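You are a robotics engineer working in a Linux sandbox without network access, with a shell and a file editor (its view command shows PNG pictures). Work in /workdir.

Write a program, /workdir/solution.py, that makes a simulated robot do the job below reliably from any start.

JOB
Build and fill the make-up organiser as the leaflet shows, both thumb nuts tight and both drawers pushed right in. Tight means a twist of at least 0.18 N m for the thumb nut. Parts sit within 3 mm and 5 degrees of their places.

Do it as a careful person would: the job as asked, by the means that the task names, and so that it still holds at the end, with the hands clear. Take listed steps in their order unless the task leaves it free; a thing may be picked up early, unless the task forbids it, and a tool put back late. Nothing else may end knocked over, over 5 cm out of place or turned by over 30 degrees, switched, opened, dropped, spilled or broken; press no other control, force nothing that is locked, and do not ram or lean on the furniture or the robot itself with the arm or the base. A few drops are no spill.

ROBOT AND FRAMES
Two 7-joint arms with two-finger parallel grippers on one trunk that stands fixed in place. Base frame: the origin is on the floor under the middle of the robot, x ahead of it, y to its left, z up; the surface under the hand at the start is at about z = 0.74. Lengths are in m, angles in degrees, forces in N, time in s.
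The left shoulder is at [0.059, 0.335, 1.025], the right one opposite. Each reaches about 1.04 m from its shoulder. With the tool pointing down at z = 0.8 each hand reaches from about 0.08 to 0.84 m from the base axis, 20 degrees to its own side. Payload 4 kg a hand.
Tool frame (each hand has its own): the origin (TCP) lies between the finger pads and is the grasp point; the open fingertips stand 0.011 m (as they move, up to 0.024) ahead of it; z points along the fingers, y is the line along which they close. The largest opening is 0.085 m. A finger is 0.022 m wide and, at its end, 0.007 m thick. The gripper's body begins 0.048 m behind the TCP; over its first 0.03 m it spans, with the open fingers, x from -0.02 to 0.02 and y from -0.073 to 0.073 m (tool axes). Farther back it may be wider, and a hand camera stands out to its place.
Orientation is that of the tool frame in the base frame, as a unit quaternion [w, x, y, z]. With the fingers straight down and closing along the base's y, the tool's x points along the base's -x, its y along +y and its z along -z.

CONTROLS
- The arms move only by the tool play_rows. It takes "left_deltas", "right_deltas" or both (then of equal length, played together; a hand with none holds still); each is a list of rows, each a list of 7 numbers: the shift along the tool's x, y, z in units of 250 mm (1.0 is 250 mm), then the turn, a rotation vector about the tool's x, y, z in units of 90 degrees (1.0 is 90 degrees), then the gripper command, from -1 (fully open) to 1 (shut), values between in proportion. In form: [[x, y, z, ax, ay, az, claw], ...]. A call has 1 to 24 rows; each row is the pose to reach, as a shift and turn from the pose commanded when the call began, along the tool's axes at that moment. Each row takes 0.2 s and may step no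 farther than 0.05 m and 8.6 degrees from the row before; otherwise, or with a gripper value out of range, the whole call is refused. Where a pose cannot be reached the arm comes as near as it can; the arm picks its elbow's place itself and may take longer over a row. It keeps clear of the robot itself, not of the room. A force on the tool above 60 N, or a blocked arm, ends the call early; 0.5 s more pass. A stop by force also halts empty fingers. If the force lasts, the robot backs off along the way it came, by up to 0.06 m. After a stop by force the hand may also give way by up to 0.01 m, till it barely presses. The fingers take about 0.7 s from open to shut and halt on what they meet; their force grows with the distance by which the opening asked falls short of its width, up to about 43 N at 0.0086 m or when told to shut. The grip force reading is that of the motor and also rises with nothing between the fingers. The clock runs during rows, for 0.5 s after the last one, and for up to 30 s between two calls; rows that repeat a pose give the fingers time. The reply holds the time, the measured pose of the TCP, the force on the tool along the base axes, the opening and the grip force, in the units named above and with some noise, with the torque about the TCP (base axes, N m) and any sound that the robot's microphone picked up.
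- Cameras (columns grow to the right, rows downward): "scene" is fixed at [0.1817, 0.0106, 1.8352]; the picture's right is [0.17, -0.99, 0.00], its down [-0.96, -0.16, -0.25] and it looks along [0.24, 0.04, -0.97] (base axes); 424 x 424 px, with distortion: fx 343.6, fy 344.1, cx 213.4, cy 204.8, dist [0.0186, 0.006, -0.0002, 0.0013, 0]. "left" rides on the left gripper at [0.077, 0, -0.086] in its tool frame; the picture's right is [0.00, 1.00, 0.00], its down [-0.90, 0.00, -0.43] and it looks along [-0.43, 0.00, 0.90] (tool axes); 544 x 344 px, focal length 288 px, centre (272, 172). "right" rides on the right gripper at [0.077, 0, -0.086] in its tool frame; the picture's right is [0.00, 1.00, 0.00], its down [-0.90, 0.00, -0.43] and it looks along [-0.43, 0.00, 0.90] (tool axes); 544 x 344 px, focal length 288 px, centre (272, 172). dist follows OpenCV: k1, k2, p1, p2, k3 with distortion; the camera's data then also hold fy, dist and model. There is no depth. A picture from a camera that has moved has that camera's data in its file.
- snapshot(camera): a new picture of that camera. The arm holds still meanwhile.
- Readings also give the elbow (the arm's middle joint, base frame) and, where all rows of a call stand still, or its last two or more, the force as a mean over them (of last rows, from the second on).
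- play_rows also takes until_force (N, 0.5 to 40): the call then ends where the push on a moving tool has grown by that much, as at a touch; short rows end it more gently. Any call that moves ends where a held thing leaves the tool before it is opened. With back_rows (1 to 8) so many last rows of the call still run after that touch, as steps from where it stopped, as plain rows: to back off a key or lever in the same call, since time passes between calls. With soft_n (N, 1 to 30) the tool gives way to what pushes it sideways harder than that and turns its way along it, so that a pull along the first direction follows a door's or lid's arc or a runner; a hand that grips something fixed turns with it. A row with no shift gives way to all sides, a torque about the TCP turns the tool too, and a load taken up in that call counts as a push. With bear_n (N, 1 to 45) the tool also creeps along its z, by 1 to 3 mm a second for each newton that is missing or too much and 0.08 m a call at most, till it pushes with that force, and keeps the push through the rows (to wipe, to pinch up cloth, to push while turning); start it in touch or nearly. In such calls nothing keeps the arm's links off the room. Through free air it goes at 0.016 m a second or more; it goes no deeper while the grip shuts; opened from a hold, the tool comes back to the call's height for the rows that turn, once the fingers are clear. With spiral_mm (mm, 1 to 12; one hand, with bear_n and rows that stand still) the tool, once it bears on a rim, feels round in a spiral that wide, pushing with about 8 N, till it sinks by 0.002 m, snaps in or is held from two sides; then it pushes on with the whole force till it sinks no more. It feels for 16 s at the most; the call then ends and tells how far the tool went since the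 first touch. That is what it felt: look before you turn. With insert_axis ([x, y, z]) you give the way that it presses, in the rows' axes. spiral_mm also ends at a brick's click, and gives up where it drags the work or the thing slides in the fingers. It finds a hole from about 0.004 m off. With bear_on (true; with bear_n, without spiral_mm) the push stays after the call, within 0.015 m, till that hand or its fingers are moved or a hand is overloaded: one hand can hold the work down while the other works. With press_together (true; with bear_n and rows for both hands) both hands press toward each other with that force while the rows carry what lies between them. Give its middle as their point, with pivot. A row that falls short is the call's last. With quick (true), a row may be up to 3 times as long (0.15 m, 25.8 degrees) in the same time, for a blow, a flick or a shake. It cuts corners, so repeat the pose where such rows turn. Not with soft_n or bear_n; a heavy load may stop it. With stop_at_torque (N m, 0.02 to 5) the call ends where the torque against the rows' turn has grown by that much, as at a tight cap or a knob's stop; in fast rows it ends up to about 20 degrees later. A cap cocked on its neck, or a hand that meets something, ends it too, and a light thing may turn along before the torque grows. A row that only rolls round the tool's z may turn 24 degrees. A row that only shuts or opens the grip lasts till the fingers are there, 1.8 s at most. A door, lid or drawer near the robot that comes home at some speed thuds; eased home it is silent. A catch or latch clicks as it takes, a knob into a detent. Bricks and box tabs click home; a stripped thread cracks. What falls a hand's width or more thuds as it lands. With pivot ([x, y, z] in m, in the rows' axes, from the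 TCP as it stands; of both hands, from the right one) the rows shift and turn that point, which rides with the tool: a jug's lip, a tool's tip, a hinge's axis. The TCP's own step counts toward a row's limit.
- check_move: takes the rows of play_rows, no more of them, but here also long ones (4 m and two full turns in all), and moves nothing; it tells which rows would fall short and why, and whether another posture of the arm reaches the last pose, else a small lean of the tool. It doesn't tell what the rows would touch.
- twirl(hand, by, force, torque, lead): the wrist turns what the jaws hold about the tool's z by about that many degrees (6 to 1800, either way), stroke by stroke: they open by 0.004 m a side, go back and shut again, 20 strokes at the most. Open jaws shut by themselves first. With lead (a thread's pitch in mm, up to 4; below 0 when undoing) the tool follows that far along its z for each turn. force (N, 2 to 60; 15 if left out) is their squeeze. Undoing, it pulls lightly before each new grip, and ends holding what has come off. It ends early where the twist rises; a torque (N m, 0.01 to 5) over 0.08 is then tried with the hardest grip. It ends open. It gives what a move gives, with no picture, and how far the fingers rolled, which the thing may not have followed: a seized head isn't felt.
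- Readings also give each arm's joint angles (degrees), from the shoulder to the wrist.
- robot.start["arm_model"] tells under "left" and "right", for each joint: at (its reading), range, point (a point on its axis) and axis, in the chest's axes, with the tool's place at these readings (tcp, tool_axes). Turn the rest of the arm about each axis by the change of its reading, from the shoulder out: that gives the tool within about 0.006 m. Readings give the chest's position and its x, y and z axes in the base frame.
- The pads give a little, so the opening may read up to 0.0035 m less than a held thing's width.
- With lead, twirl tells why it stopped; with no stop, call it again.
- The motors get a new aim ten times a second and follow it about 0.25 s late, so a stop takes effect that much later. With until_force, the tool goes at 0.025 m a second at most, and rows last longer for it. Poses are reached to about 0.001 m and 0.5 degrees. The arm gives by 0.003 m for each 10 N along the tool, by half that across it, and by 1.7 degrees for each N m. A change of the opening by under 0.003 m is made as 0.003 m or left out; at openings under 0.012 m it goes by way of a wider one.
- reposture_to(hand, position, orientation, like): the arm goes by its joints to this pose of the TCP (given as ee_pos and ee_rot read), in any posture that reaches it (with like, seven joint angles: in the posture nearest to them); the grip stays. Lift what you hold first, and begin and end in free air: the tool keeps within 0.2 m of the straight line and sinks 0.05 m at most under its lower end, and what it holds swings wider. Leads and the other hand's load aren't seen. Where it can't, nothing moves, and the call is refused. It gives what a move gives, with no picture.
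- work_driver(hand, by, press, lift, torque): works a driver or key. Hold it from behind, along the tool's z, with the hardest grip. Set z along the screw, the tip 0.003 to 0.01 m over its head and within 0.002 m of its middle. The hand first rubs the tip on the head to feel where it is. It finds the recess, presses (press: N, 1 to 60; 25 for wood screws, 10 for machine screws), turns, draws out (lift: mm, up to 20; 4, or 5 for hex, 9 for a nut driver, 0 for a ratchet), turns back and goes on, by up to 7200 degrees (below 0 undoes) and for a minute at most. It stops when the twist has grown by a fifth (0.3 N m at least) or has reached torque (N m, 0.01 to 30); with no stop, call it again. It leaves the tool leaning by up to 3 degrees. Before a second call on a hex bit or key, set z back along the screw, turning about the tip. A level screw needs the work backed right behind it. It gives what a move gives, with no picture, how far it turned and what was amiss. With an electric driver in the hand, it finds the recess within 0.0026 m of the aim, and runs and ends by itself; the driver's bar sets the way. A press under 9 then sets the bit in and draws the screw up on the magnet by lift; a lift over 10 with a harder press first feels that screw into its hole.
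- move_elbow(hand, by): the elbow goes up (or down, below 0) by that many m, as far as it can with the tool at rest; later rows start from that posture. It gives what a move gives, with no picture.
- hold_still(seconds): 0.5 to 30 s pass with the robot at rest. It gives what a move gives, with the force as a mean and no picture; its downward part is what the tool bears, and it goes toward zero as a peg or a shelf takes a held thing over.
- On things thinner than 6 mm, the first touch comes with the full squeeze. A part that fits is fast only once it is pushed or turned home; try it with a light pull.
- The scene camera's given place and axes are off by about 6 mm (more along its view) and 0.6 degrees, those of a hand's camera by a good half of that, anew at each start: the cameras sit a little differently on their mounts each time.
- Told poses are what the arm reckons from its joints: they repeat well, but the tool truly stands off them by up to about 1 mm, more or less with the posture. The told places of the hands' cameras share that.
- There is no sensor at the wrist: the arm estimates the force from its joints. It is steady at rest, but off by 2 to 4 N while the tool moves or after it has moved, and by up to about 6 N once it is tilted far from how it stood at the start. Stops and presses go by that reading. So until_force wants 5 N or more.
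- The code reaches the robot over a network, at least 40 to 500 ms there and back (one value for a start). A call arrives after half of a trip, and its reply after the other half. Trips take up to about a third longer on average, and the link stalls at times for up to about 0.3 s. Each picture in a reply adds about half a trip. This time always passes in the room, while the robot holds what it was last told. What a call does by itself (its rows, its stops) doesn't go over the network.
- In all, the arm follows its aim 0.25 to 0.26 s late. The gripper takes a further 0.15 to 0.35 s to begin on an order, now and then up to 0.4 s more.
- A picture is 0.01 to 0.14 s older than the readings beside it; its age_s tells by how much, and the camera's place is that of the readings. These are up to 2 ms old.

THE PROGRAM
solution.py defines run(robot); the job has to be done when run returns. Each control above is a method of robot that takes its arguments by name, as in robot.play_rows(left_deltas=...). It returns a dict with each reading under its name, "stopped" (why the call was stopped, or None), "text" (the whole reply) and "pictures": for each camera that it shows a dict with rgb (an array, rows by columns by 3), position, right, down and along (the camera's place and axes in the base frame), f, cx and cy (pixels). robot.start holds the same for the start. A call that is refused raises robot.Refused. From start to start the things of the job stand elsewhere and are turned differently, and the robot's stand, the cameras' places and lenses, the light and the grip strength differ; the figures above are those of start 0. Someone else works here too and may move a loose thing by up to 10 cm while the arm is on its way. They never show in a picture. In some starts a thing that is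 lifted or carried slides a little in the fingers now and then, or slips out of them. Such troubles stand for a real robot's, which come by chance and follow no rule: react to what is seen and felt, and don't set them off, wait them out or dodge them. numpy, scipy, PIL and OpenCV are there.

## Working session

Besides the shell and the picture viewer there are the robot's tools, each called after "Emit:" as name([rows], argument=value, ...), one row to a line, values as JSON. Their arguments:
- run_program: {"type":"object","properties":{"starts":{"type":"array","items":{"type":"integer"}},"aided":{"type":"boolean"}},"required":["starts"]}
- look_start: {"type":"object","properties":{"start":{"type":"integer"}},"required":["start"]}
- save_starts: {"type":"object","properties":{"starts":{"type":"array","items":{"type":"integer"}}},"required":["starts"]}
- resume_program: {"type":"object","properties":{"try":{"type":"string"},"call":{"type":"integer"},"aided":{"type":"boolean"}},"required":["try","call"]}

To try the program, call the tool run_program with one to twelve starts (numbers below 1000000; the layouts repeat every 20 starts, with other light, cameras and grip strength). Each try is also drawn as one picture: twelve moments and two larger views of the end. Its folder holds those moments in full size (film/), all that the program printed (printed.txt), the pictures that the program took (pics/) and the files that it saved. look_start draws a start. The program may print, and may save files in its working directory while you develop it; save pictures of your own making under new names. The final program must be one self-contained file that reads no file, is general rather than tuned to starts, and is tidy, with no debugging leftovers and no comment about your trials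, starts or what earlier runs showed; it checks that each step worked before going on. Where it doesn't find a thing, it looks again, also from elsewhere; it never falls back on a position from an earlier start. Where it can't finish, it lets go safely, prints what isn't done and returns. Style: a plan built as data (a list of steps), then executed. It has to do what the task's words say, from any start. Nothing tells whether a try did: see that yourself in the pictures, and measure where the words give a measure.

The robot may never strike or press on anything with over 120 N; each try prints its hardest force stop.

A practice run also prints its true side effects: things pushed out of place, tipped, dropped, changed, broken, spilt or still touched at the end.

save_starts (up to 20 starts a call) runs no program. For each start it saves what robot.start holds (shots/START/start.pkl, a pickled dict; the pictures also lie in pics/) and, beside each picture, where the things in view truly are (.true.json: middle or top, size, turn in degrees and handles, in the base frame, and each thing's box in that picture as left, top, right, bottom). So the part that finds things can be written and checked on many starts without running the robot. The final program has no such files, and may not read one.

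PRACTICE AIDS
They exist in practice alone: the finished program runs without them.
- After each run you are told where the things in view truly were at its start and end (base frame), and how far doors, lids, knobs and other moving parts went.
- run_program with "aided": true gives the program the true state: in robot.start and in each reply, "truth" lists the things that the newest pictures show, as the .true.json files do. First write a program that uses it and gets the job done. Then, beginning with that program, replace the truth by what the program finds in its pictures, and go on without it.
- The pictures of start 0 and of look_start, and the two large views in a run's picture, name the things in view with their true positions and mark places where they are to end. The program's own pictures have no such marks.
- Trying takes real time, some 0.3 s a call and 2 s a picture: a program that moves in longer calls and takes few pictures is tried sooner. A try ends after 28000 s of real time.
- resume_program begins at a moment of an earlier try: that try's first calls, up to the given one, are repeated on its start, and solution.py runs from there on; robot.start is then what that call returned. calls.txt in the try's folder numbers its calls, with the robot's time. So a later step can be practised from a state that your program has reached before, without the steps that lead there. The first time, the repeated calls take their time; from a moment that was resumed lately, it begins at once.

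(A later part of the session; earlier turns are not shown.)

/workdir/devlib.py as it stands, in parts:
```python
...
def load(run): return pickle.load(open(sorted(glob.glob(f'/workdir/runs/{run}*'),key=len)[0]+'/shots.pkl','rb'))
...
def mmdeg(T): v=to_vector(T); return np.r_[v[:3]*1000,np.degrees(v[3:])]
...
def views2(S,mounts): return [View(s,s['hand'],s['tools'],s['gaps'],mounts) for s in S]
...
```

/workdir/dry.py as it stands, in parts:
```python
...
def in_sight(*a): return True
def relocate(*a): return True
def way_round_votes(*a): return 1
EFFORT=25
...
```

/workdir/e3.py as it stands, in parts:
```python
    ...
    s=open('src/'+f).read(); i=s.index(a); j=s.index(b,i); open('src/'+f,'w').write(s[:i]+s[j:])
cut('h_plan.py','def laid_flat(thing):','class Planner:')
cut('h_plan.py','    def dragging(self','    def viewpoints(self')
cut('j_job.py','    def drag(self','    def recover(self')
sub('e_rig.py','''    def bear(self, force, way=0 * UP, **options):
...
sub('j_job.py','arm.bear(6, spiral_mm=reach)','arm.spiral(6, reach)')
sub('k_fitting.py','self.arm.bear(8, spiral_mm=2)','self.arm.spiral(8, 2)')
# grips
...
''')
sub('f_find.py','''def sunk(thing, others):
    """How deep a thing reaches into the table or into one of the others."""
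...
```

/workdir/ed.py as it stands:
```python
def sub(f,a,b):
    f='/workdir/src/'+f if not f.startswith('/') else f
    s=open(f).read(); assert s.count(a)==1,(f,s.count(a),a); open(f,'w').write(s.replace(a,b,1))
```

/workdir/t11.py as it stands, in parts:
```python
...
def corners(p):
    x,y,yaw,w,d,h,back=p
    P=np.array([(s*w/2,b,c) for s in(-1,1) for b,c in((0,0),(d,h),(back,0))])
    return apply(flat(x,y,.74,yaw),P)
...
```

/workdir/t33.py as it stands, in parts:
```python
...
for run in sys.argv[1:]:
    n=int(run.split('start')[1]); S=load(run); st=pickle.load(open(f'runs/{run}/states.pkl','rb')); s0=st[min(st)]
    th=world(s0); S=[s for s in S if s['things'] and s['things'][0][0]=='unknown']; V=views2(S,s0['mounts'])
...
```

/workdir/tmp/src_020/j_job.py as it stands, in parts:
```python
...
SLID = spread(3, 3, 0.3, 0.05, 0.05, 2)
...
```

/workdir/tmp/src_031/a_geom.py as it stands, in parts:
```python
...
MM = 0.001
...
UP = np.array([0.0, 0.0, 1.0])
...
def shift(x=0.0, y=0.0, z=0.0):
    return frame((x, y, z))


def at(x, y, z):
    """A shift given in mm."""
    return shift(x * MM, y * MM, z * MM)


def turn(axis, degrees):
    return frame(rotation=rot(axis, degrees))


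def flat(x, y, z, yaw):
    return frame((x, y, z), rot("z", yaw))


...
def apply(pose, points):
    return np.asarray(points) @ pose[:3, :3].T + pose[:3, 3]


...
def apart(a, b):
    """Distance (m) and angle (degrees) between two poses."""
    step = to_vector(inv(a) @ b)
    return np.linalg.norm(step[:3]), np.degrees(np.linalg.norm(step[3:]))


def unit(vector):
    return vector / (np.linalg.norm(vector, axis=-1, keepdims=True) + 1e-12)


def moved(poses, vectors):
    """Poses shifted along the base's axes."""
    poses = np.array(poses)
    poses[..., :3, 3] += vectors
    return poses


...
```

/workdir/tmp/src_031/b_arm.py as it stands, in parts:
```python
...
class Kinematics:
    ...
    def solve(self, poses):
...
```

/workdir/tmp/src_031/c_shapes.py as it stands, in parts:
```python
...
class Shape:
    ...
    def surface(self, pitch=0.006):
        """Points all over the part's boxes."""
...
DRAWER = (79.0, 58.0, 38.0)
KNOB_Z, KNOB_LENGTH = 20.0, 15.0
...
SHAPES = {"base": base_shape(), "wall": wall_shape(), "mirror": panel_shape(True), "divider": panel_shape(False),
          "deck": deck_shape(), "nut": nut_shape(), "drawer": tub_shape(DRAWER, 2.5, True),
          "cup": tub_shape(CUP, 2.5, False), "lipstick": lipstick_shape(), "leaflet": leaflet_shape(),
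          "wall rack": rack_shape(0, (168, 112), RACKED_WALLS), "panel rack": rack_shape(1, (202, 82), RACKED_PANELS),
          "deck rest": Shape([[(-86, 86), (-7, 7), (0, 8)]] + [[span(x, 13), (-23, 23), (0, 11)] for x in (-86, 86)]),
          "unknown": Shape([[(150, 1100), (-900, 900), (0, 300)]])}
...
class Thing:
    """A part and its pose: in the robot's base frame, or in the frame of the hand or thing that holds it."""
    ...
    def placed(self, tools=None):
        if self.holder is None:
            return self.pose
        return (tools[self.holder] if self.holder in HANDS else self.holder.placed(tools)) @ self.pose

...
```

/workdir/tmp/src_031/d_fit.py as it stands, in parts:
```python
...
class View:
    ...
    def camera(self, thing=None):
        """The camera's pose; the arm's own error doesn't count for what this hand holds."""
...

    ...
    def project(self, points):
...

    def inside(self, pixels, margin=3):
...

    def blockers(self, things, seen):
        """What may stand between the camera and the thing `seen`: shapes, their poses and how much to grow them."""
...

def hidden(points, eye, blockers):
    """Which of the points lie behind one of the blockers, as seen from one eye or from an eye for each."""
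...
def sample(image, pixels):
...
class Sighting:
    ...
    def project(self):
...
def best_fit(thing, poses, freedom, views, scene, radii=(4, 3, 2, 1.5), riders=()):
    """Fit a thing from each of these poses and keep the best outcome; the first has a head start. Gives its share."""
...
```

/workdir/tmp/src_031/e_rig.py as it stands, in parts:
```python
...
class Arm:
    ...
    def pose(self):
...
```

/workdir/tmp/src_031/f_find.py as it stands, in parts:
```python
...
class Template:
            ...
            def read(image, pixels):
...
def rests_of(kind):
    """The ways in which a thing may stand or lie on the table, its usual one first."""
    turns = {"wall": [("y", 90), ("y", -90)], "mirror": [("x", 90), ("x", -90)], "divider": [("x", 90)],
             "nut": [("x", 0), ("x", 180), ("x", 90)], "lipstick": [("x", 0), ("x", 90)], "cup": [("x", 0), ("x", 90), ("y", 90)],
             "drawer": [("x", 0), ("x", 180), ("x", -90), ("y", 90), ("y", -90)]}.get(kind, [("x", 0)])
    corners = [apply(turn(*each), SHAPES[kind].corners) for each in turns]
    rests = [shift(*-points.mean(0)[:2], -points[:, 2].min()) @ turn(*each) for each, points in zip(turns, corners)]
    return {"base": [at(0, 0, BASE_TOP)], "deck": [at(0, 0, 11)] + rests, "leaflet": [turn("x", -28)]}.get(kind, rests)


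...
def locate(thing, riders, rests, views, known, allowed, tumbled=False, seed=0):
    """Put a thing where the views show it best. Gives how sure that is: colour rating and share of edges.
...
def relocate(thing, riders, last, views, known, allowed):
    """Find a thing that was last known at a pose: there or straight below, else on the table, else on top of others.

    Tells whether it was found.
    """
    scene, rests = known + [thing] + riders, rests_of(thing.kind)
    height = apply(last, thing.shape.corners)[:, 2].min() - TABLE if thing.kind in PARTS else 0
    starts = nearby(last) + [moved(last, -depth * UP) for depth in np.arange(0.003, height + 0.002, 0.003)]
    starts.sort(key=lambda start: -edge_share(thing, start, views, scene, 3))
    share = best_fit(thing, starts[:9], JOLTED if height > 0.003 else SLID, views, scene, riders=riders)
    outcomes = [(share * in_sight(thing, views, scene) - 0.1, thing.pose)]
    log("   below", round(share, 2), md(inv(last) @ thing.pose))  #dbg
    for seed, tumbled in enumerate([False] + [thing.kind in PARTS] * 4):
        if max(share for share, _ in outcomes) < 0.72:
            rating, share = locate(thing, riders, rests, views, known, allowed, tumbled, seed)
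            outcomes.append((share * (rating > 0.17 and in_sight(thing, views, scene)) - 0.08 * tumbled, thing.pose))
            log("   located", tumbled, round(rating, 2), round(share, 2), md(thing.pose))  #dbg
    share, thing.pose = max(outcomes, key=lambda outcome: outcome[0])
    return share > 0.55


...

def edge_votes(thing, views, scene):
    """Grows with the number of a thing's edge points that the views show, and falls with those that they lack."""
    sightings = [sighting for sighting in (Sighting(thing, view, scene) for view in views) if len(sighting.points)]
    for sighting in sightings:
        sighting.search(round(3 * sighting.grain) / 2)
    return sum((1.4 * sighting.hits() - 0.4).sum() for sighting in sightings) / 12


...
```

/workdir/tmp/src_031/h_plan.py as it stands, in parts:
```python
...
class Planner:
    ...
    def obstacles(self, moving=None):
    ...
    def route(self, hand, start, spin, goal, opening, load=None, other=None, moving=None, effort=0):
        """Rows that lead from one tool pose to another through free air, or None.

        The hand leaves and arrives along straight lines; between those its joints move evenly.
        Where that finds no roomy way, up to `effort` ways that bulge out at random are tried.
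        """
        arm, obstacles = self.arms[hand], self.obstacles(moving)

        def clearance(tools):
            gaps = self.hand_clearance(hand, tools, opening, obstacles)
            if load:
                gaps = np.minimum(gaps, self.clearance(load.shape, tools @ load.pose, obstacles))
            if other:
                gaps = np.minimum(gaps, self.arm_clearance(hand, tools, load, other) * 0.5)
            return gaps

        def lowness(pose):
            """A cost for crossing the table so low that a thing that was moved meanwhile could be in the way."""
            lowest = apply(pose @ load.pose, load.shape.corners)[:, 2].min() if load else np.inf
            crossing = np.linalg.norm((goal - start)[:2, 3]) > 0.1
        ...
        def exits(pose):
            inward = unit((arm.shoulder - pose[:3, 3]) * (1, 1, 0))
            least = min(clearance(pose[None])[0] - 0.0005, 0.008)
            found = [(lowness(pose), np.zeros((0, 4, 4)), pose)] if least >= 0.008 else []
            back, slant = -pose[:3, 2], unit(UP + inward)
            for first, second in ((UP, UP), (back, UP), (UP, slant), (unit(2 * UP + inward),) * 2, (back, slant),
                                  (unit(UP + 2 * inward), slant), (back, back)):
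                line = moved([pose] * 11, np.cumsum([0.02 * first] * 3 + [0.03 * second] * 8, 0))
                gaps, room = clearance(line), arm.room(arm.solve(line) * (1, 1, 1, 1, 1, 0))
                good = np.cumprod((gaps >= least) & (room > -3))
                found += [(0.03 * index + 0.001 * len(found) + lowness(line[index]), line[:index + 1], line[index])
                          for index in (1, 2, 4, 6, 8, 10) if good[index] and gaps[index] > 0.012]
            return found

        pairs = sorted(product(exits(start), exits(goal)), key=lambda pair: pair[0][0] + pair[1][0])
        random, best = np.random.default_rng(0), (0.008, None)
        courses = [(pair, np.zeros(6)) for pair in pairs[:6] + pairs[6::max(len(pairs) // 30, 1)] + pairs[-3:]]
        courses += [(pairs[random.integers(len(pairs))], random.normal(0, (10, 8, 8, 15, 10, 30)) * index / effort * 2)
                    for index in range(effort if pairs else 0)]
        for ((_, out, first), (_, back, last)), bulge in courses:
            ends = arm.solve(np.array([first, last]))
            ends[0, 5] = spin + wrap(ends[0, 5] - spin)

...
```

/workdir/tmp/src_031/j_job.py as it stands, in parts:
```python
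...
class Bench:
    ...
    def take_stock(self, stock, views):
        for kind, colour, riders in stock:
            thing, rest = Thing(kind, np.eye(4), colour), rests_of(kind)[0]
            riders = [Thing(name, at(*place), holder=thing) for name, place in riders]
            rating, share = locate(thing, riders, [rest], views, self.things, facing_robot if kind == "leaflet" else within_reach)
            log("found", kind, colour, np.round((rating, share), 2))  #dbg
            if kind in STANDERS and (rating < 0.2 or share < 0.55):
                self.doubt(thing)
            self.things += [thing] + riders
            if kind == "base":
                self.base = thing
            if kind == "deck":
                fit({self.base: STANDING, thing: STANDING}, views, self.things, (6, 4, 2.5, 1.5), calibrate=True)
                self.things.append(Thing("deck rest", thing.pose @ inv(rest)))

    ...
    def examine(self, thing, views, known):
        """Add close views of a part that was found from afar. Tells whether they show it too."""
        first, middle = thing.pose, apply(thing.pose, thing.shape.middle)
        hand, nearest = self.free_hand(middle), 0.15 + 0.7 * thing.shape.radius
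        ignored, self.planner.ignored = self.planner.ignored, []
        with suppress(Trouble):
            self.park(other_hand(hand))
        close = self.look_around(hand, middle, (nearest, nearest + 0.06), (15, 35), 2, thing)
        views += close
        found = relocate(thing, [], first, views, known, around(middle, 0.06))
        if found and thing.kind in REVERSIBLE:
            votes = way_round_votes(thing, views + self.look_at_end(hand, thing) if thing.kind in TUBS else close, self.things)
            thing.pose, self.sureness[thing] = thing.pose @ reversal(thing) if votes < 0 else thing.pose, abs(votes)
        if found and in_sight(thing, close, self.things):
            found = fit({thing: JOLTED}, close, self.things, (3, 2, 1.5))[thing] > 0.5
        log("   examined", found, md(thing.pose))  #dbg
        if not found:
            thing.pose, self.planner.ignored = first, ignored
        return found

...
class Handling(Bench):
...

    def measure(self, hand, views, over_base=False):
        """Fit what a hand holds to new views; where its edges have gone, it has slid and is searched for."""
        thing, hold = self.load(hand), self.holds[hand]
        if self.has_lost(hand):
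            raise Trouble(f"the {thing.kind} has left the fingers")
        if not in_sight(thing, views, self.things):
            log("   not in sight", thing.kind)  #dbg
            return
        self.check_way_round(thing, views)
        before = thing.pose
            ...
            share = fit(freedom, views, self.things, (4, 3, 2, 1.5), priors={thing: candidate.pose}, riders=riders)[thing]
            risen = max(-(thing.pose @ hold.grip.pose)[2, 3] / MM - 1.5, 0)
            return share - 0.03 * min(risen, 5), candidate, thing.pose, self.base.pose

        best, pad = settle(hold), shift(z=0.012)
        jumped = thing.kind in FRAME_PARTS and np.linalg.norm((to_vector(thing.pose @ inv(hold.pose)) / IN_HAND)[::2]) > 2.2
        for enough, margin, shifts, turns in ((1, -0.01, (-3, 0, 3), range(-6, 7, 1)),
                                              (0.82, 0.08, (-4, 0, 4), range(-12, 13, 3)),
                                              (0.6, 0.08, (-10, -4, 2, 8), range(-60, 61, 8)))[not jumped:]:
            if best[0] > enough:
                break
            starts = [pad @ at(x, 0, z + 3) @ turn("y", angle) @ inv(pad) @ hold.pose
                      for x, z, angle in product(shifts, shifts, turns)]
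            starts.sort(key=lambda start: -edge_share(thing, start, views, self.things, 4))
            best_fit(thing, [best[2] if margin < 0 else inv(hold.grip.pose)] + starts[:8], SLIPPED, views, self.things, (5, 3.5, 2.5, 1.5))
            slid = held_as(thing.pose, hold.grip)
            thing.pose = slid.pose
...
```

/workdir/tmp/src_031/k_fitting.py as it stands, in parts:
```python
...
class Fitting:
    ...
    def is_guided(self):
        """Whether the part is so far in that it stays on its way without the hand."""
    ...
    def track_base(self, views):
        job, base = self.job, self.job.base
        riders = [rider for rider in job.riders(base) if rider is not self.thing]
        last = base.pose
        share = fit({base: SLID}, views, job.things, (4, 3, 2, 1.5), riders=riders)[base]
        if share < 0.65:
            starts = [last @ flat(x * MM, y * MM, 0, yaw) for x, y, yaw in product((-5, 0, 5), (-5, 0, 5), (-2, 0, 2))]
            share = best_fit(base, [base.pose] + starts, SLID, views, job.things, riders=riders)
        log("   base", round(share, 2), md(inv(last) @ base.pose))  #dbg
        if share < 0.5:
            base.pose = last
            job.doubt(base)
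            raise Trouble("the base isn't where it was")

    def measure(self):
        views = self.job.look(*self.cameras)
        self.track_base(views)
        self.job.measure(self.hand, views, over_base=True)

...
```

View /workdir/tmp/m.png

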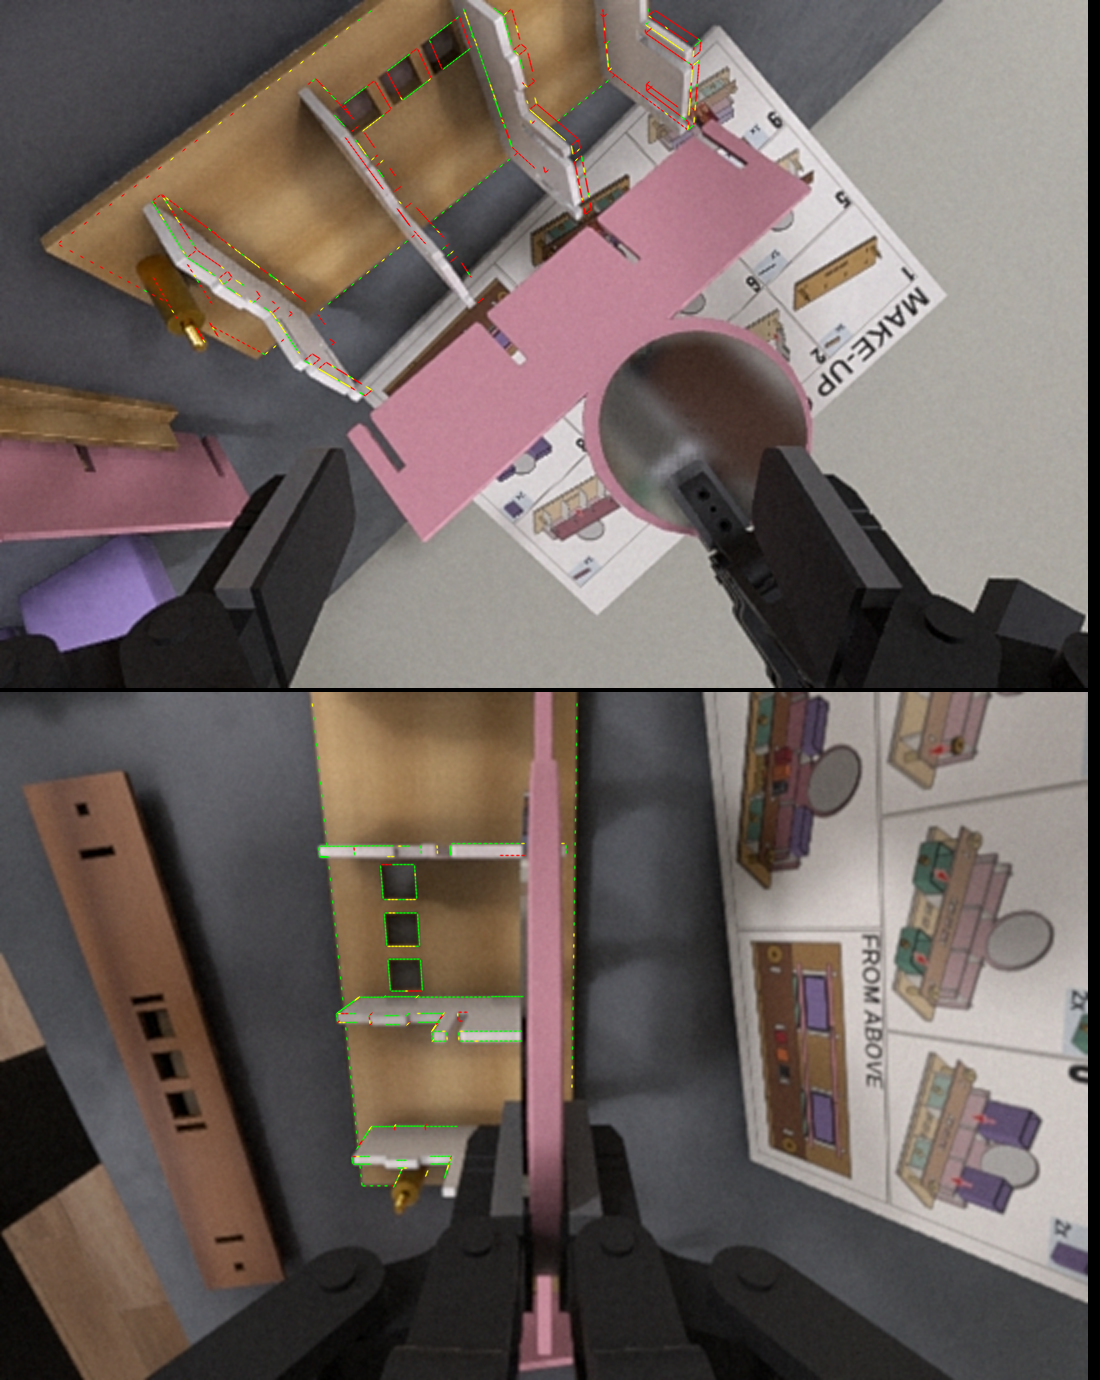

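```bash
cd /workdir && grep -n "def surface" -A12 src/c_shapes.py; cat runs/03[01]_start*/log.txt | awk '$2=="base" && $3+0>0 {b=int($3*20)/20; c[b]++} END{for(k in c) print k, c[k]}' | sort -n
cat > /tmp/e.py <<'E'
from ed import sub
sub('k_fitting.py','''        if share < 0.65:
            starts = [last @ flat(x * MM, y * MM, 0, yaw) for x, y, yaw in product((-5, 0, 5), (-5, 0, 5), (-2, 0, 2))]
            share = best_fit(base, [base.pose] + starts, SLID, views, job.things, riders=riders)
''','''        for enough, shifts, yaws in ((0.78, (-2, 0, 2), (0,)), (0.65, (-5, 0, 5), (-2, 0, 2))):
            if share < enough:
                starts = [last @ flat(x * MM, y * MM, 0, yaw) for x, y, yaw in product(shifts, shifts, yaws)]
                share = best_fit(base, [base.pose] + starts, SLID, views, job.things, riders=riders)
''')
sub('k_fitting.py','''        self.job.measure(self.hand, views, over_base=True)''','''        self.job.measure(self.hand, views, over_base=True, guided=self.is_guided())''')
sub('j_job.py','''    def measure(self, hand, views, over_base=False):
        """Fit what a hand holds to new views; where its edges have gone, it has slid and is searched for."""''','''    def measure(self, hand, views, over_base=False, guided=False):
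        """Fit what a hand holds to new views; where its edges have gone, it has slid and is searched for.

        A part that is `guided` by its seat is half hidden, and has little room to turn.
        """''')
sub('j_job.py','''(0.6, 0.08, (-10, -4, 2, 8), range(-60, 61, 8)))''','''(0.4 if guided else 0.6, 0.08, (-10, -4, 2, 8), range(-60, 61, 8)))''')
sub('h_plan.py','''        arm, obstacles = self.arms[hand], self.obstacles(moving)

        def clearance(tools):''','''        arm, obstacles = self.arms[hand], self.obstacles(moving)

        def room_unspun(tools):
            return arm.room(arm.solve(tools) * (1, 1, 1, 1, 1, 0))

        def clearance(tools):''')
sub('h_plan.py','''                                  (unit(UP + 2 * inward), slant), (back, back)):
                line = moved([pose] * 11, np.cumsum([0.02 * first] * 3 + [0.03 * second] * 8, 0))
                gaps, room = clearance(line), arm.room(arm.solve(line) * (1, 1, 1, 1, 1, 0))
                good = np.cumprod((gaps >= least) & (room > -3))
''','''                                  (unit(UP + 2 * inward), slant), (back, back), (unit(2 * UP - inward),) * 2):
                line = moved([pose] * 11, np.cumsum([0.02 * first] * 3 + [0.03 * second] * 8, 0))
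                gaps = clearance(line)
                good = np.cumprod((gaps >= least) & (room_unspun(line) > min(room_unspun(pose[None])[0], -3)))
''')
sub('h_plan.py','''        pairs = sorted(product(exits(start), exits(goal)), key''','''        if room_unspun(goal[None])[0] < -5:
            return None
        pairs = sorted(product(exits(start), exits(goal)), key''')
sub('f_find.py','''    corners = [apply(turn(*each), SHAPES[kind].corners) for each in turns]
    rests = [shift(*-points.mean(0)[:2], -points[:, 2].min()) @ turn(*each) for each, points in zip(turns, corners)]''','''    surfaces = [apply(turn(*each), SHAPES[kind].surface()) for each in turns]
    rests = [shift(*-points.mean(0)[:2], -points[:, 2].min()) @ turn(*each) for each, points in zip(turns, surfaces)]''')
sub('f_find.py','''        if max(share for share, _ in outcomes) < 0.72:''','''        if max(share for share, _ in outcomes) < 0.72 or thing.kind == "drawer" and not tumbled:''')
E
cp -r src tmp/src_031b; PYTHONPATH=/workdir python /tmp/e.py
cat > t82.py <<'E'
from devlib import *
for k in SHAPES:
    if k in('unknown',): continue
    try:
        s=SHAPES[k]; print(k, np.round(s.corners.mean(0)*1000,1), np.round(s.surface().mean(0)*1000,1), np.round((s.surface().min(0)-s.corners.min(0))*1000,2), np.round(s.middle*1000,1))
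    except Exception as e: print(k,e)
E
python t82.py
```

```text
72:    def surface(self, pitch=0.006):
73-        """Points all over the part's boxes."""
74-        clouds = []
75-        for box in self.boxes:
76-            axes = [np.linspace(low, high, max(2, int(np.ceil((high - low) / pitch)) + 1)) for low, high in box]
77-            cloud = np.stack(np.meshgrid(*axes), -1).reshape(-1, 3)
78-            clouds.append(cloud[((cloud == box[:, 0]) | (cloud == box[:, 1])).any(1)])
79-        return np.vstack(clouds)
80-
81-
82-def span(middle, width):
83-    return middle - width / 2, middle + width / 2
84-
0.65 14
0.7 14
0.75 26
0.8 77
0.85 530
0.9 909
0.95 224
1 25
base [ 0.   0.  24.5] [ 0.  -3.7 -0.8] [0. 0. 0.] [ 0.   0.  24.5]
wall [ 0.  1. 34.] [ 0.   7.1 30.8] [0. 0. 0.] [ 0.  1. 34.]
mirror [ 0.   0.  88.4] [ 0.   0.  87.2] [0. 0. 0.] [ 0.   0.  88.4]
divider [ 0.   0.  37.5] [ 0.   0.  37.1] [0. 0. 0.] [ 0.   0.  37.5]
deck [0.  0.  2.5] [-0.   0.   2.5] [0. 0. 0.] [0.  0.  2.5]
nut [-0.   0.   6.5] [ 0. -0.  7.] [0. 0. 0.] [0.  0.  6.5]
drawer [ 0.  -7.5 19. ] [ 0.  -2.9 14.7] [0. 0. 0.] [ 0.  -7.5 19. ]
cup [ 0.  0. 49.] [-0.  -0.  43.9] [0. 0. 0.] [ 0.  0. 49.]
lipstick [ 0.  0. 41.] [-0. -0. 41.] [0. 0. 0.] [ 0.  0. 41.]
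leaflet [ -0.   86.  162.5] [ -0.   68.5 143.5] [0. 0. 0.] [  0.   86.  162.5]
wall rack [ 0.   0.  12.5] [-0.   0.  10.3] [0. 0. 0.] [ 0.   0.  12.5]
panel rack [-0.   0.  12.5] [ 0.   0.  10.2] [0. 0. 0.] [ 0.   0.  12.5]
deck rest [0.  0.  5.5] [-0.   0.   4.6] [0. 0. 0.] [0.  0.  5.5]
```

```bash
cd /workdir && cat > t83.py <<'E'
from devlib import *
def log(*a): pass
def md(T): return np.round(mmdeg(T),1)
if sys.argv[1]=='old':
    exec(open('tmp/src_031b/f_find.py').read())
for run in sys.argv[2:]:
    S=load(run); st=pickle.load(open(f'runs/{run}/states.pkl','rb')); s=st[min(st)]
    th=[Thing(k,p,c) for k,c,p,h in s['things']]
    for t,(k,c,p,h) in zip(th,s['things']): t.holder=th[h] if isinstance(h,int) else h
    V=views2([x for x in S if any(t[0]=='unknown' for t in x['things'])],s['mounts'])
    i=[t.kind for t in th].index('drawer'); out=[]
    for seed in (0,1):
        known=th[:i]
        for n in range(2):
            t=Thing('drawer',np.eye(4)); r,sh=locate(t,[],[rests_of('drawer')[0]],V,known,within_reach,seed=seed); known=known+[t]
            o=min(th[i:i+2],key=lambda o:np.linalg.norm((o.pose-t.pose)[:3,3])); d,a=apart(o.pose,t.pose)
            out.append('%.2f/%.2f%s'%(r,sh,'' if d<.003 and a<3 else '!(%.0f,%.0f)'%(d*1000,a)))
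    print(run,len(V),*out,flush=True)
E
R=$(ls -d runs/031_start* | xargs -n1 basename); (OMP_NUM_THREADS=1 python t83.py old $R > tmp/o1.txt 2>&1 &) ; OMP_NUM_THREADS=1 python t83.py new $R > tmp/o2.txt 2>&1; sleep 5; paste tmp/o1.txt tmp/o2.txt
```

```text
031_start72 12 0.66/0.84 0.52/0.86 0.65/0.86 0.54/0.87	031_start72 12 0.66/0.89 0.51/0.87 0.64/0.87 0.54/0.87
031_start73 12 0.61/0.90 0.49/0.83 0.64/0.89 0.54/0.83	031_start73 12 0.61/0.90 0.50/0.83 0.64/0.90 0.55/0.83
031_start74 12 0.64/0.79 0.57/0.74 0.64/0.76 0.56/0.72	031_start74 12 0.64/0.76 0.54/0.73 0.58/0.76 0.58/0.73
031_start75 12 0.68/0.89 0.62/0.84 0.74/0.90 0.71/0.80	031_start75 12 0.69/0.90 0.59/0.76 0.73/0.89 0.64/0.85
031_start76 12 0.62/0.87 0.58/0.87 0.64/0.86 0.60/0.82	031_start76 12 0.62/0.87 0.57/0.82 0.66/0.89 0.59/0.82
031_start77 12 0.58/0.84 0.56/0.74 0.63/0.85 0.55/0.74	031_start77 12 0.58/0.85 0.55/0.84!(4,0) 0.61/0.86 0.55/0.74
031_start78 12 0.66/0.87 0.62/0.86 0.73/0.87 0.68/0.85	031_start78 12 0.66/0.87 0.63/0.85 0.72/0.87 0.68/0.88
031_start79 12 0.61/0.77 0.58/0.77 0.66/0.75 0.64/0.75	031_start79 12 0.61/0.77 0.58/0.76 0.65/0.76 0.62/0.80
031_start80 12 0.58/0.86 0.53/0.84 0.63/0.86 0.55/0.88	031_start80 12 0.58/0.86 0.51/0.87 0.63/0.85 0.55/0.88
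031_start81 12 0.60/0.79 0.56/0.81 0.63/0.83 0.64/0.81	031_start81 12 0.60/0.82 0.57/0.75!(3,0) 0.60/0.85 0.58/0.75
031_start82 12 0.60/0.87 0.56/0.68 0.62/0.83 0.48/0.78!(3,179)	031_start82 12 0.60/0.87 0.56/0.72 0.67/0.87 0.56/0.83
031_start83 12 0.64/0.91 0.54/0.81 0.68/0.91 0.60/0.87!(1,180)	031_start83 12 0.64/0.92 0.55/0.87!(1,180) 0.68/0.93 0.60/0.79!(2,180)
```

```bash
cd /workdir && cat src/g_grips.py; grep -h "grasp .* drawer" runs/03[01]_start*/log.txt | awk '{for(i=1;i<=NF;i++) if($i=="gap") print $(i+2)}' | sort | uniq -c; grep -n "KNOB\|DRAWER" src/c_shapes.py
```

```text
# ---------------------------------------------------------------- ways to hold the parts

def box_gaps(boxes, poses, others):
    """The least gap between `boxes` at each of the poses and the boxes `others`; below 0 where they overlap."""
    own = poses[:, :3, :3].transpose(0, 2, 1)
    fixed = np.broadcast_to(np.eye(3), own.shape)
    axes = np.concatenate([fixed, own, np.cross(own[:, :, None], fixed[:, None]).reshape(-1, 9, 3)], 1)
    lengths = np.linalg.norm(axes, axis=2, keepdims=True)
    axes = np.where(lengths > 1e-3, axes / (lengths + 1e-9), axes[:, :1]).transpose(0, 2, 1).astype(np.float32)
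    turned = own.astype(np.float32) @ axes
    middles = boxes.mean(2) @ turned + poses[:, None, :3, 3] @ axes
    halves = np.ptp(boxes, axis=2) / 2 @ np.abs(turned)
    gaps = np.abs(middles[:, :, None] - (others.mean(2) @ axes)[:, None])
    gaps -= halves[:, :, None] + (np.ptp(others, axis=2) / 2 @ np.abs(axes))[:, None]
    return gaps.max(3).min((1, 2))


def separation(shape, poses, other, pose, enough=0.04):
    """How far a shape at each of the poses stays from another; exact only up to `enough`."""
    poses = inv(pose) @ poses
    gaps = np.linalg.norm(np.maximum(np.abs(poses[:, :3, :3] @ shape.middle + poses[:, :3, 3] - other.middle)
                                     - (other.high - other.middle), 0), axis=1) - shape.radius
    for boxes, others in ((shape.bounds, other.bounds), (shape.boxes, other.bounds), (shape.boxes, other.boxes)):
        near = gaps < enough
        if near.any():
            gaps[near] = box_gaps(boxes, poses[near], others)
    return gaps


class Grip(NamedTuple):
    """The tool's pose in a part's frame, the width held and the opening around it (mm), and how poor a hold it is.

    One that isn't firm will do for carrying the part, but not for putting it in.
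    """
    pose: np.ndarray
    width: int
    opening: int
    cost: float
    firm: bool = True


class Pinch(NamedTuple):
    """A family of grips: the fingers lean from `ahead` about the closing direction, and their tips pass a spot by a depth."""
    closing: np.ndarray
    width: int
    opening: int
    cost: float
    leans: Sequence
    spots: list
    ahead: np.ndarray = -UP


@lru_cache(None)
def grips_of(kind):
    found = []
    for closing, width, opening, cost, leans, spots, ahead in pinches(kind):
        for lean in leans:
            along = Rotation.from_rotvec(np.radians(lean) * closing).apply(unit(ahead - ahead @ closing * closing))
            for side in (1, -1):
                axes = np.c_[np.cross(side * closing, along), side * closing, along]
                poses = np.array([frame(np.array(spot) * MM + along * (depth * MM - fingertip(width * MM)), axes)
                                  for spot, depth in spots])
                fitting = np.flatnonzero(separation(gripper_shape(opening), poses, SHAPES[kind], np.eye(4)) > 0.0012)
                found += [Grip(poses[index], width, opening, cost + 0.25 * index + blindness(SHAPES[kind], poses[index], width),
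                               kind not in FRAME_PARTS or np.abs(closing).max() > 0.996) for index in fitting[:2]]
    return found


@lru_cache(None)
def makeshift_grips(kind):
    """The usual grips, also a little to the side or less deep, to lift a part out of a tight place."""
    grips = [grip._replace(pose=grip.pose @ at(aside, 0, -less), cost=grip.cost + abs(aside) / 6 + less, firm=False)
             for grip, aside, less in product(grips_of(kind), (0, -6, 6), (0, 1.3))]
    return [grip for grip in grips if separation(gripper_shape(grip.opening), grip.pose[None], SHAPES[kind], np.eye(4))[0] > 0.0012]


def blindness(shape, tool, width):
    """A cost for a grip in which the hand's own camera sees little of the part."""
    camera = tool @ CAMERA_MOUNT
    across, down, depth = apply(inv(camera), shape.points).T
    shown = (np.abs(across) < 0.9 * depth) & (np.abs(down) < 0.57 * depth)
    shown &= ~hidden(shape.points, camera[:3, 3], [(shape, np.eye(4), -0.0002), (gripper_shape(width, False), tool, 0.0008)])
    levers = np.linalg.norm(shape.points - tool[:3, 3], axis=1)
    return 2 * np.exp(-levers[shown].sum() / levers.sum() / 0.06)


@lru_cache(None)
def pushes_of(kind):
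    """Poses in which the shut fingers touch a drawer's knob from the front."""
    found = []
    for roll, pitch, spin in product((-40, -20, -10, 0, 10, 20, 40), (-16, -13, *range(-10, 61, 10)), (90, -90)):
        axes = rot("y", roll) @ rot("x", pitch) @ rot("z", spin) @ rot("y", 180)
        tip = np.array([0, -DRAWER[1] / 2 - KNOB_LENGTH, KNOB_Z]) * MM
        start = frame(tip + axes[:, 2] * (7 * MM * np.cos(np.radians(1.5 * pitch)) - fingertip(0)), axes)
        poses = moved([start] * 150, np.outer(np.arange(150), (0, -0.2 * MM, 0)))
        touching = np.flatnonzero(separation(gripper_shape(0), poses, SHAPES[kind], np.eye(4)) < 0)
        found.append(Grip(poses[touching[-1]], 0, 0, abs(roll) / 40 + abs(pitch) / 20))
    return found


def edge_pinches(closing, normal, width, spots):
    """Pinches across a sheet that lies flat, or with one of the two edges raised."""
    return [Pinch(closing * np.cos(roll) + normal * np.sin(roll), round(width * np.cos(roll) + SHEET * abs(np.sin(roll))),
                  min(width + 15, 85), 3 + 5 * abs(roll), (0, 180), [(spot, 1 + width / 2 * abs(np.sin(roll)))], -normal)
            for roll in np.radians(range(-30, 31, 3)) for spot in spots]


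def pinches(kind):
    """The pinches that suit a part; the dear ones are for a part that has tumbled."""
    x, y, z = np.eye(3)
    upper, around = range(-60, 61, 10), range(-180, 180, 30)
    if kind == "wall":
        return [Pinch(x, 5, 20, 0, upper, [((0, 28, 58), 14), ((0, 28, 63), 11)]),
                *(Pinch(x, 5, 20, 0.3, upper, [((0, along, 58), 14)]) for along in (48, 8)),
                Pinch(x, 5, 20, 1, upper, [((0, -36, 28), 12)]),
                *(Pinch(x, 5, 20, 2.5, around, [((0, *spot), 5)]) for spot in ((-48, 20), (50, 16), (0, 12))),
                *edge_pinches(z, x, 52, [(0, -33, 18.8)]), *edge_pinches(z, x, 75, [(0, 7, 37.5), (0, 53, 37.5)]),
                *edge_pinches(y, x, 64, [(0, 30, 54)])]
    if kind in ("mirror", "divider"):
        middle = [(0, 160), (-25, 152), (25, 152)] if kind == "mirror" else [(0, 58)]
        rim = list(product((-108, -22, 22, 108), (12,))) + [(-130, 58), (130, 58)] + [(-43, 123), (43, 123)] * (kind == "mirror")
        return [*(Pinch(y, 5, 20, 0, upper, [((along, 0, height), 15)]) for along, height in middle),
                *(Pinch(y, 5, 20, abs(along) / 100, upper, [((along, 0, 58), 14)]) for along in (-100, -86, -72, 72, 86, 100)),
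                *(Pinch(y, 5, 20, 3, around, [((along, 0, height), 5)]) for along, height in rim),
                *edge_pinches(z, y, 75, [(along, 0, 37.5) for along in (-20, 20, -72, 72, -105, 105)])]
    if kind == "deck":
        return [*(Pinch(y, 57, 68, 0, range(-50, 51, 10), [((end, 0, 2.5), 9), ((end, 0, 2.5), 5)]) for end in (-160, 160)),
                *edge_pinches(y, z, 57, [(along, 0, 2.5) for along in (0, -100, 100, -155, 155)]),
                *(Pinch(z, 5, 20, 4, around, [((along, side, 2.5), 4)], x) for along in (-50, 0, 50) for side in (-20, 20))]
    if kind == "nut":
        slants = ((0, (0, 180), 6.5, 3.5), (2, (-20, 20, -160, 160), 8, 2.5), (3, (-42, 42, -138, 138), 9.2, 0),
                  (3, (-110, -90, -70, 70, 90, 110), 8.5, 5))
        return [*(Pinch(rot("z", yaw) @ x, 26, 42, cost, leans, [((0, 0, height), depth)])
                  for cost, leans, height, depth in slants for yaw in range(0, 180, 15)),
                Pinch(z, 13, 28, 2, around, [((0, 0, 6.5), 5)], x)]
    if kind == "drawer":
        knob = [((0, out, KNOB_Z), depth) for out, depth in ((-38, 8), (-40, 8), (-42, 8), (-44, 7), (-46, 6), (-49, 5))]
        return [*(Pinch(rot("y", roll) @ x, 15, 32, abs(roll) / 60, range(-75, 76, 15), knob) for roll in range(-45, 46, 15)),
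                Pinch(y, 3, 18, 1.5, upper, [((0, 27.7, 27), 10)]),
                *(Pinch(x, 3, 16, 1.5, upper, [((side, -12.5, 28), 10), ((side, -9, 28), 10), ((side, 0, 27), 10)])
                  for side in (-38.2, 38.2)),
                Pinch(x, 15, 32, 2, (150, 180, 210), knob), Pinch(x, 79, 85, 4, around, [((0, 10, 19), 0)]),
                *(Pinch(y, 58, 72, 3, around, [((along, 0, 19), 2)]) for along in (-25, 25)),
                *(Pinch(z, 38, 52, 3, around, [((*spot, 19), 8)], y) for spot in ((-30, 8), (30, 8), (0, 20)))]
    if kind == "cup":
        return [*(Pinch(y, 36, 50, abs(along) / 60, upper, [((along, 0, 88), 10), ((along, 0, 91), 7)]) for along in (-18, 0, 18)),
                *(Pinch(x, 3, 16, 1, upper, [((side, 0, 88), 10), ((side, 0, 92), 7)]) for side in (-37.7, 37.7)),
                Pinch(x, 78, 85, 1.5, upper, [((0, 0, 88), 10), ((0, 0, 91), 7)]),
                *(Pinch(y, 36, 50, 3, around, [((along, 0, height), 8)]) for along in (-24, 24) for height in (15, 45)),
                *(Pinch(x, 78, 85, 4, around, [((0, 0, height), 2)]) for height in (15, 45, 75))]
    return [*(Pinch(closing, 18, 32, 0, upper, [((0, 0, 74), 10), ((0, 0, 75), 7)]) for closing in (x, y)),
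            *(Pinch(closing, 18, 32, 1, (-90, -72, -60, 60, 72, 90), [((0, 0, height), 1.5)])
              for closing in (x, y) for height in (70, 25)),
            *(Pinch(closing, 18, 32, 2, (-150, -120, 120, 150, 180), [((0, 0, 12), 4)]) for closing in (x, y)),
            Pinch(z, 82, 85, 6, range(-180, 180, 15), [((0, 0, 41), 3)], x)]


def symmetries(kind):
    """The turns that leave a part as it was."""
    count = {"divider": 2, "deck": 2, "cup": 2, "lipstick": 4, "nut": 24}.get(kind, 1)
    return [turn("z", 360 * index / count) for index in range(count)]
     51 15
      4 3
129:DRAWER = (79.0, 58.0, 38.0)
130:KNOB_Z, KNOB_LENGTH = 20.0, 15.0
211:        ends = (-depth / 2 - KNOB_LENGTH, -depth / 2)
212:        boxes += round_boxes((0, 0, KNOB_Z), 1, 7, ends)
213:        rods.append(((0, ends[0], KNOB_Z), (0, ends[1], KNOB_Z), 7.3))
214:        rings.append(((0, ends[0], KNOB_Z), 1, 7.3))
272:          "deck": deck_shape(), "nut": nut_shape(), "drawer": tub_shape(DRAWER, 2.5, True),
277:TUBS = {"drawer": DRAWER, "cup": CUP}
```

```bash
cd /workdir && cat > /tmp/e.py <<'E'
from ed import sub
sub('f_find.py',''' < 0.72 or thing.kind == "drawer" and not tumbled:''',''' < 0.72:''')
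sub('f_find.py','''def edge_votes(thing, views, scene):''','''def knob_votes(drawer, views, scene):
    """Above 0 where views show gold before a drawer's front; below 0 where they show it behind its back."""
    votes = 0
    for view, sign in product(views, (1, -1)):
        eye = view.camera()[:3, 3]
        spots = apply(drawer.placed(view.tools) @ at(0, -sign * (DRAWER[1] + KNOB_LENGTH) / 2, KNOB_Z),
                      MM * np.array(list(product((-3, 3), repeat=3))))
        shown = view.inside(view.project(spots)) & ~hidden(spots + 0.014 * unit(eye - spots), eye, view.blockers(scene, drawer))
        red, green, blue = sample(view.smooth, view.project(spots)).T
        votes += sign * (shown * np.clip(10 * (red - blue) / (red + green + blue + 30) - 1.8, -0.3, 1)).mean()
    return votes


def edge_votes(thing, views, scene):''')
E
PYTHONPATH=/workdir python /tmp/e.py
cat > t84.py <<'E'
from devlib import *
def log(*a): pass
for run in sys.argv[1:]:
    try: S=load(run); st=pickle.load(open(f'runs/{run}/states.pkl','rb')); s=st[min(st)]
    except Exception: continue
    th=[Thing(k,p,c) for k,c,p,h in s['things']]
    for t,(k,c,p,h) in zip(th,s['things']): t.holder=th[h] if isinstance(h,int) else h
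    V=views2([x for x in S if any(t[0]=='unknown' for t in x['things'])],s['mounts']); out=[]
    for t in th:
        if t.kind=='drawer':
            a=knob_votes(t,V,th); t.pose=t.pose@turn('z',180); b=knob_votes(t,V,th); t.pose=t.pose@turn('z',180); out.append('%.1f/%.1f'%(a,b))
    print(run[:3]+run[9:],*out,end=' | ',flush=True)
E
OMP_NUM_THREADS=1 python t84.py $(ls -d runs/02[5-9]_start* runs/03[01]_start* | xargs -n1 basename)
```

```text
0252 0.0/0.0 0.0/0.0 | 02660 2.8/-2.8 1.1/-1.1 | 02661 3.2/-3.2 2.9/-2.9 | 02662 5.4/-5.4 1.5/-1.5 | 02663 4.1/-4.1 1.7/-1.7 | 02664 1.8/-1.8 1.9/-1.9 | 02665 2.6/-2.6 0.6/-0.6 | 02666 1.8/-1.8 0.8/-0.8 | 02667 3.6/-3.6 1.3/-1.3 | 02668 4.5/-4.5 2.1/-2.1 | 02669 1.8/-1.8 3.9/-3.9 | 02670 3.1/-3.1 2.2/-2.2 | 02671 1.3/-1.3 0.4/-0.4 | 02766 0.0/0.0 0.0/0.0 | 0280 2.5/-2.5 1.3/-1.3 | 02812 0.9/-0.9 0.6/-0.6 | 02813 2.2/-2.2 0.8/-0.8 | 02814 5.0/-5.0 3.7/-3.7 | 02815 4.5/-4.5 2.8/-2.8 | 02816 3.3/-3.3 1.7/-1.7 | 02817 2.6/-2.6 0.3/-0.3 | 02818 4.8/-4.8 3.3/-3.3 | 02819 3.2/-3.2 4.6/-4.6 | 0283 4.4/-4.4 2.2/-2.2 | 02912 0.0/0.0 0.0/0.0 | 0300 2.6/-2.6 1.2/-1.2 | 0301 2.9/-2.9 2.6/-2.6 | 03011 1.2/-1.2 0.6/-0.6 | 03013 1.6/-1.6 1.0/-1.0 | 03016 3.4/-3.4 1.7/-1.7 | 03018 4.4/-4.4 3.6/-3.6 | 03019 4.7/-4.7 2.9/-2.9 | 0303 4.4/-4.4 2.5/-2.5 | 0304 2.1/-2.1 2.0/-2.0 | 0305 4.1/-4.1 2.0/-2.0 | 0307 4.2/-4.2 1.3/-1.3 | 0309 2.4/-2.4 3.8/-3.8 | 03172 1.6/-1.6 0.9/-0.9 | 03173 2.0/-2.0 1.6/-1.6 | 03174 4.6/-4.6 3.2/-3.2 | 03175 5.6/-5.6 3.7/-3.7 | 03176 4.2/-4.2 2.0/-2.0 | 03177 3.0/-3.0 0.7/-0.7 | 03178 5.1/-5.1 5.0/-5.0 | 03179 4.0/-4.0 3.0/-3.0 | 03180 3.0/-3.0 1.6/-1.6 | 03181 2.6/-2.6 2.2/-2.2 | 03182 5.3/-5.3 1.6/-1.6 | 03183 4.0/-4.0 -2.1/2.1 | 
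```

```bash
cd /workdir && cat > /tmp/e.py <<'E'
from ed import sub
sub('f_find.py','''def knob_votes(drawer, views, scene):
    """Above 0 where views show gold before a drawer's front; below 0 where they show it behind its back."""
''','''def face_knob(drawer, views, scene):
    """Turn a drawer's pose half round where views show the gold of its knob at the back rather than in front."""
''')
sub('f_find.py','''(red + green + blue + 30) - 1.8, -0.3, 1)).mean()
    return votes
''','''(red + green + blue + 30) - 1.8, -0.3, 1)).mean()
    log("   knob", round(votes, 1))  #dbg
    if votes < -0.3:
        drawer.pose = drawer.pose @ turn("z", 180)
''')
sub('j_job.py','''                self.base = thing
''','''                self.base = thing
            if kind == "drawer":
                face_knob(thing, views, self.things)
''')
sub('j_job.py','''        if found and in_sight(thing, close, self.things):''','''        if found and thing.kind == "drawer":
            face_knob(thing, views, self.things)
        if found and in_sight(thing, close, self.things):''')
E
PYTHONPATH=/workdir python /tmp/e.py; sed -i 's/^def way_round_votes(\*a): return 1/def way_round_votes(*a): return 1\ndef face_knob(*a): pass/' dry.py
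F=($(cat tmp/firsts.txt)); (OMP_NUM_THREADS=1 python dry.py ${F[@]:0:10} > tmp/d1.txt 2>&1 &); OMP_NUM_THREADS=1 python dry.py ${F[@]:10:10} > tmp/d2.txt 2>&1; sleep 20; cat tmp/d1.txt tmp/d2.txt | cut -c1-260
```

```text
022_start20:76 Lwa Lwa Lwa Lwa Lmi Ldi Lde Lnu Lnu Ldr Ldr Rcu Rcu Rli Rli Rli 19s/698s
022_start21:72 Lwa Lwa Lwa Lwa Rmi Rdi Lde Rnu Rnu (down) Lnu Ldr Ldr Rcu Rcu Rli Rli Rli 15s/685s
021_start2:76 Lwa Lwa Lwa Lwa Rmi Rdi Lde Lnu Rnu Ldr Ldr Rcu Rcu Rli Rli Rli 16s/674s
021_start3:74 Lwa Lwa Lwa Lwa Rmi Rdi Lde Rnu Rnu Ldr Ldr Rcu Rcu Rli Rli Rli 15s/673s
021_start4:75 Lwa Lwa Lwa Lwa Lmi Ldi Lde Lnu Lnu Ldr Ldr Lcu Rcu Lli Lli Lli 16s/714s
022_start25:78 Lwa Lwa Lwa Lwa Rmi (over) Lmi Ldi Lde Lnu Rnu Ldr Ldr Rcu Rcu Lli Lli Lli 14s/745s
020_start6:73 Lwa Lwa Lwa Lwa Rmi (over) Lmi Ldi Lde Rnu (down) Lnu Rnu Ldr Ldr Lcu Rcu Rli Rli Rli (down) Lli 17s/761s
022_start27:70 Lwa Lwa Lwa Lwa Rmi Rdi Rde Rnu Rnu Ldr Ldr Rcu Rcu Rli Rli Rli 14s/661s
021_start8:75 Lwa Lwa Lwa Lwa Rmi Rdi Lde Lnu Rnu Ldr Ldr Rcu Rcu Rli Rli Lli 15s/694s
021_start9:78 Lwa Lwa Lwa Lwa Rmi Rdi Lde Lnu Lnu Ldr Ldr Rcu Rcu Rli Rli Rli 15s/663s
021_start10:76 Lwa Lwa Lwa Lwa Lmi Ldi Lde Lnu Rnu Ldr Ldr Lcu Rcu Rli Lli Rli 19s/672s
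021_start11:76 Lwa Lwa Lwa Lwa Lmi Ldi Lde Lnu Lnu Ldr Ldr Rcu Rcu Lli Lli Rli 14s/657s
020_start12:74 Lwa Lwa Lwa Lwa Lmi Ldi Lde Lnu Lnu Ldr Lcu (down) Ldr Lcu Rcu Lli Lli Lli 16s/745s
021_start13:76 Lwa Lwa Lwa Lwa Lmi Rdi Lde Lnu Lnu Ldr Ldr Rcu Rcu Rli Rli Rli 15s/660s
022_start34:76 Lwa Lwa Lwa Lwa Rmi Rdi Lde Rnu (down) Lnu Rnu Ldr Ldr Rcu Rcu Rli Rli Rli 17s/704s
020_start15:72 Lwa (over) Rwa Lwa Lwa Lwa Rmi Rdi Rde Rnu Rnu (down) Lnu Ldr (down) Rdr Ldr (down) Ldr Rcu Rcu Rli Rli Rli 20s/798s
022_start36:78 Lwa Lwa Lwa Lwa Rmi Rdi Lde Lnu Lnu Ldr Ldr Rcu Rcu Rli Rli Rli 14s/673s
020_start17:76 Lwa Lwa Lwa Lwa Rmi Rdi Lde (blind) Rnu Rnu (down) Rnu Ldr Rdr Rcu Rcu Rli Lli Rli 18s/705s
022_start38:75 Lwa Lwa Lwa Lwa Rmi Rdi Lde Rnu Rnu Ldr Ldr Rcu Lcu Rli Rli Rli 15s/686s
022_start39:71 Lwa Lwa Lwa Lwa Lmi Ldi Lde Lnu Rnu Ldr Ldr Rcu Rcu Rli Lli Lli 13s/690s
```

```bash
cd /workdir && python mk.py && python -c "import ast;ast.parse(open('solution.py').read())" && rm -rf tmp/src_032 && cp -r src tmp/src_032 && cat mk.py
```

```text
"""mk.py [experiment.py] [resume=TRY:CALL]  -> solution.py (dev build); mk.py final -> final build"""
import sys,glob,pickle,base64,zlib,re
src=''.join(open(f).read() for f in sorted(glob.glob('/workdir/src/*.py')))
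args=sys.argv[1:]
if args==['final']:
    out='\n'.join(l for l in src.split('\n') if not l.rstrip().endswith('#dbg'))
    out=re.sub(r'\n{3,}(?=    )','\n\n',out)
else:
    out=src+open('/workdir/exp_lib.py').read()
    state=[]
    for a in args:
        if a.startswith('resume='):
            run,call=a[7:].split(':'); S=pickle.load(open(sorted(glob.glob(f'/workdir/runs/{run}*'),key=len)[0]+'/states.pkl','rb'))
            state.append(S[int(call)]); state[-1]['call']=int(call); print('resume at',state[-1]['tag'])
    out+='STATE = %r\n'%(base64.b64encode(zlib.compress(pickle.dumps(state))).decode())
    out+=open('/workdir/exp_main.py').read()
    for a in args:
        if a.endswith('.py'): out+=open(a).read()
open('/workdir/solution.py','w').write(out); compile(out,'solution.py','exec')
```

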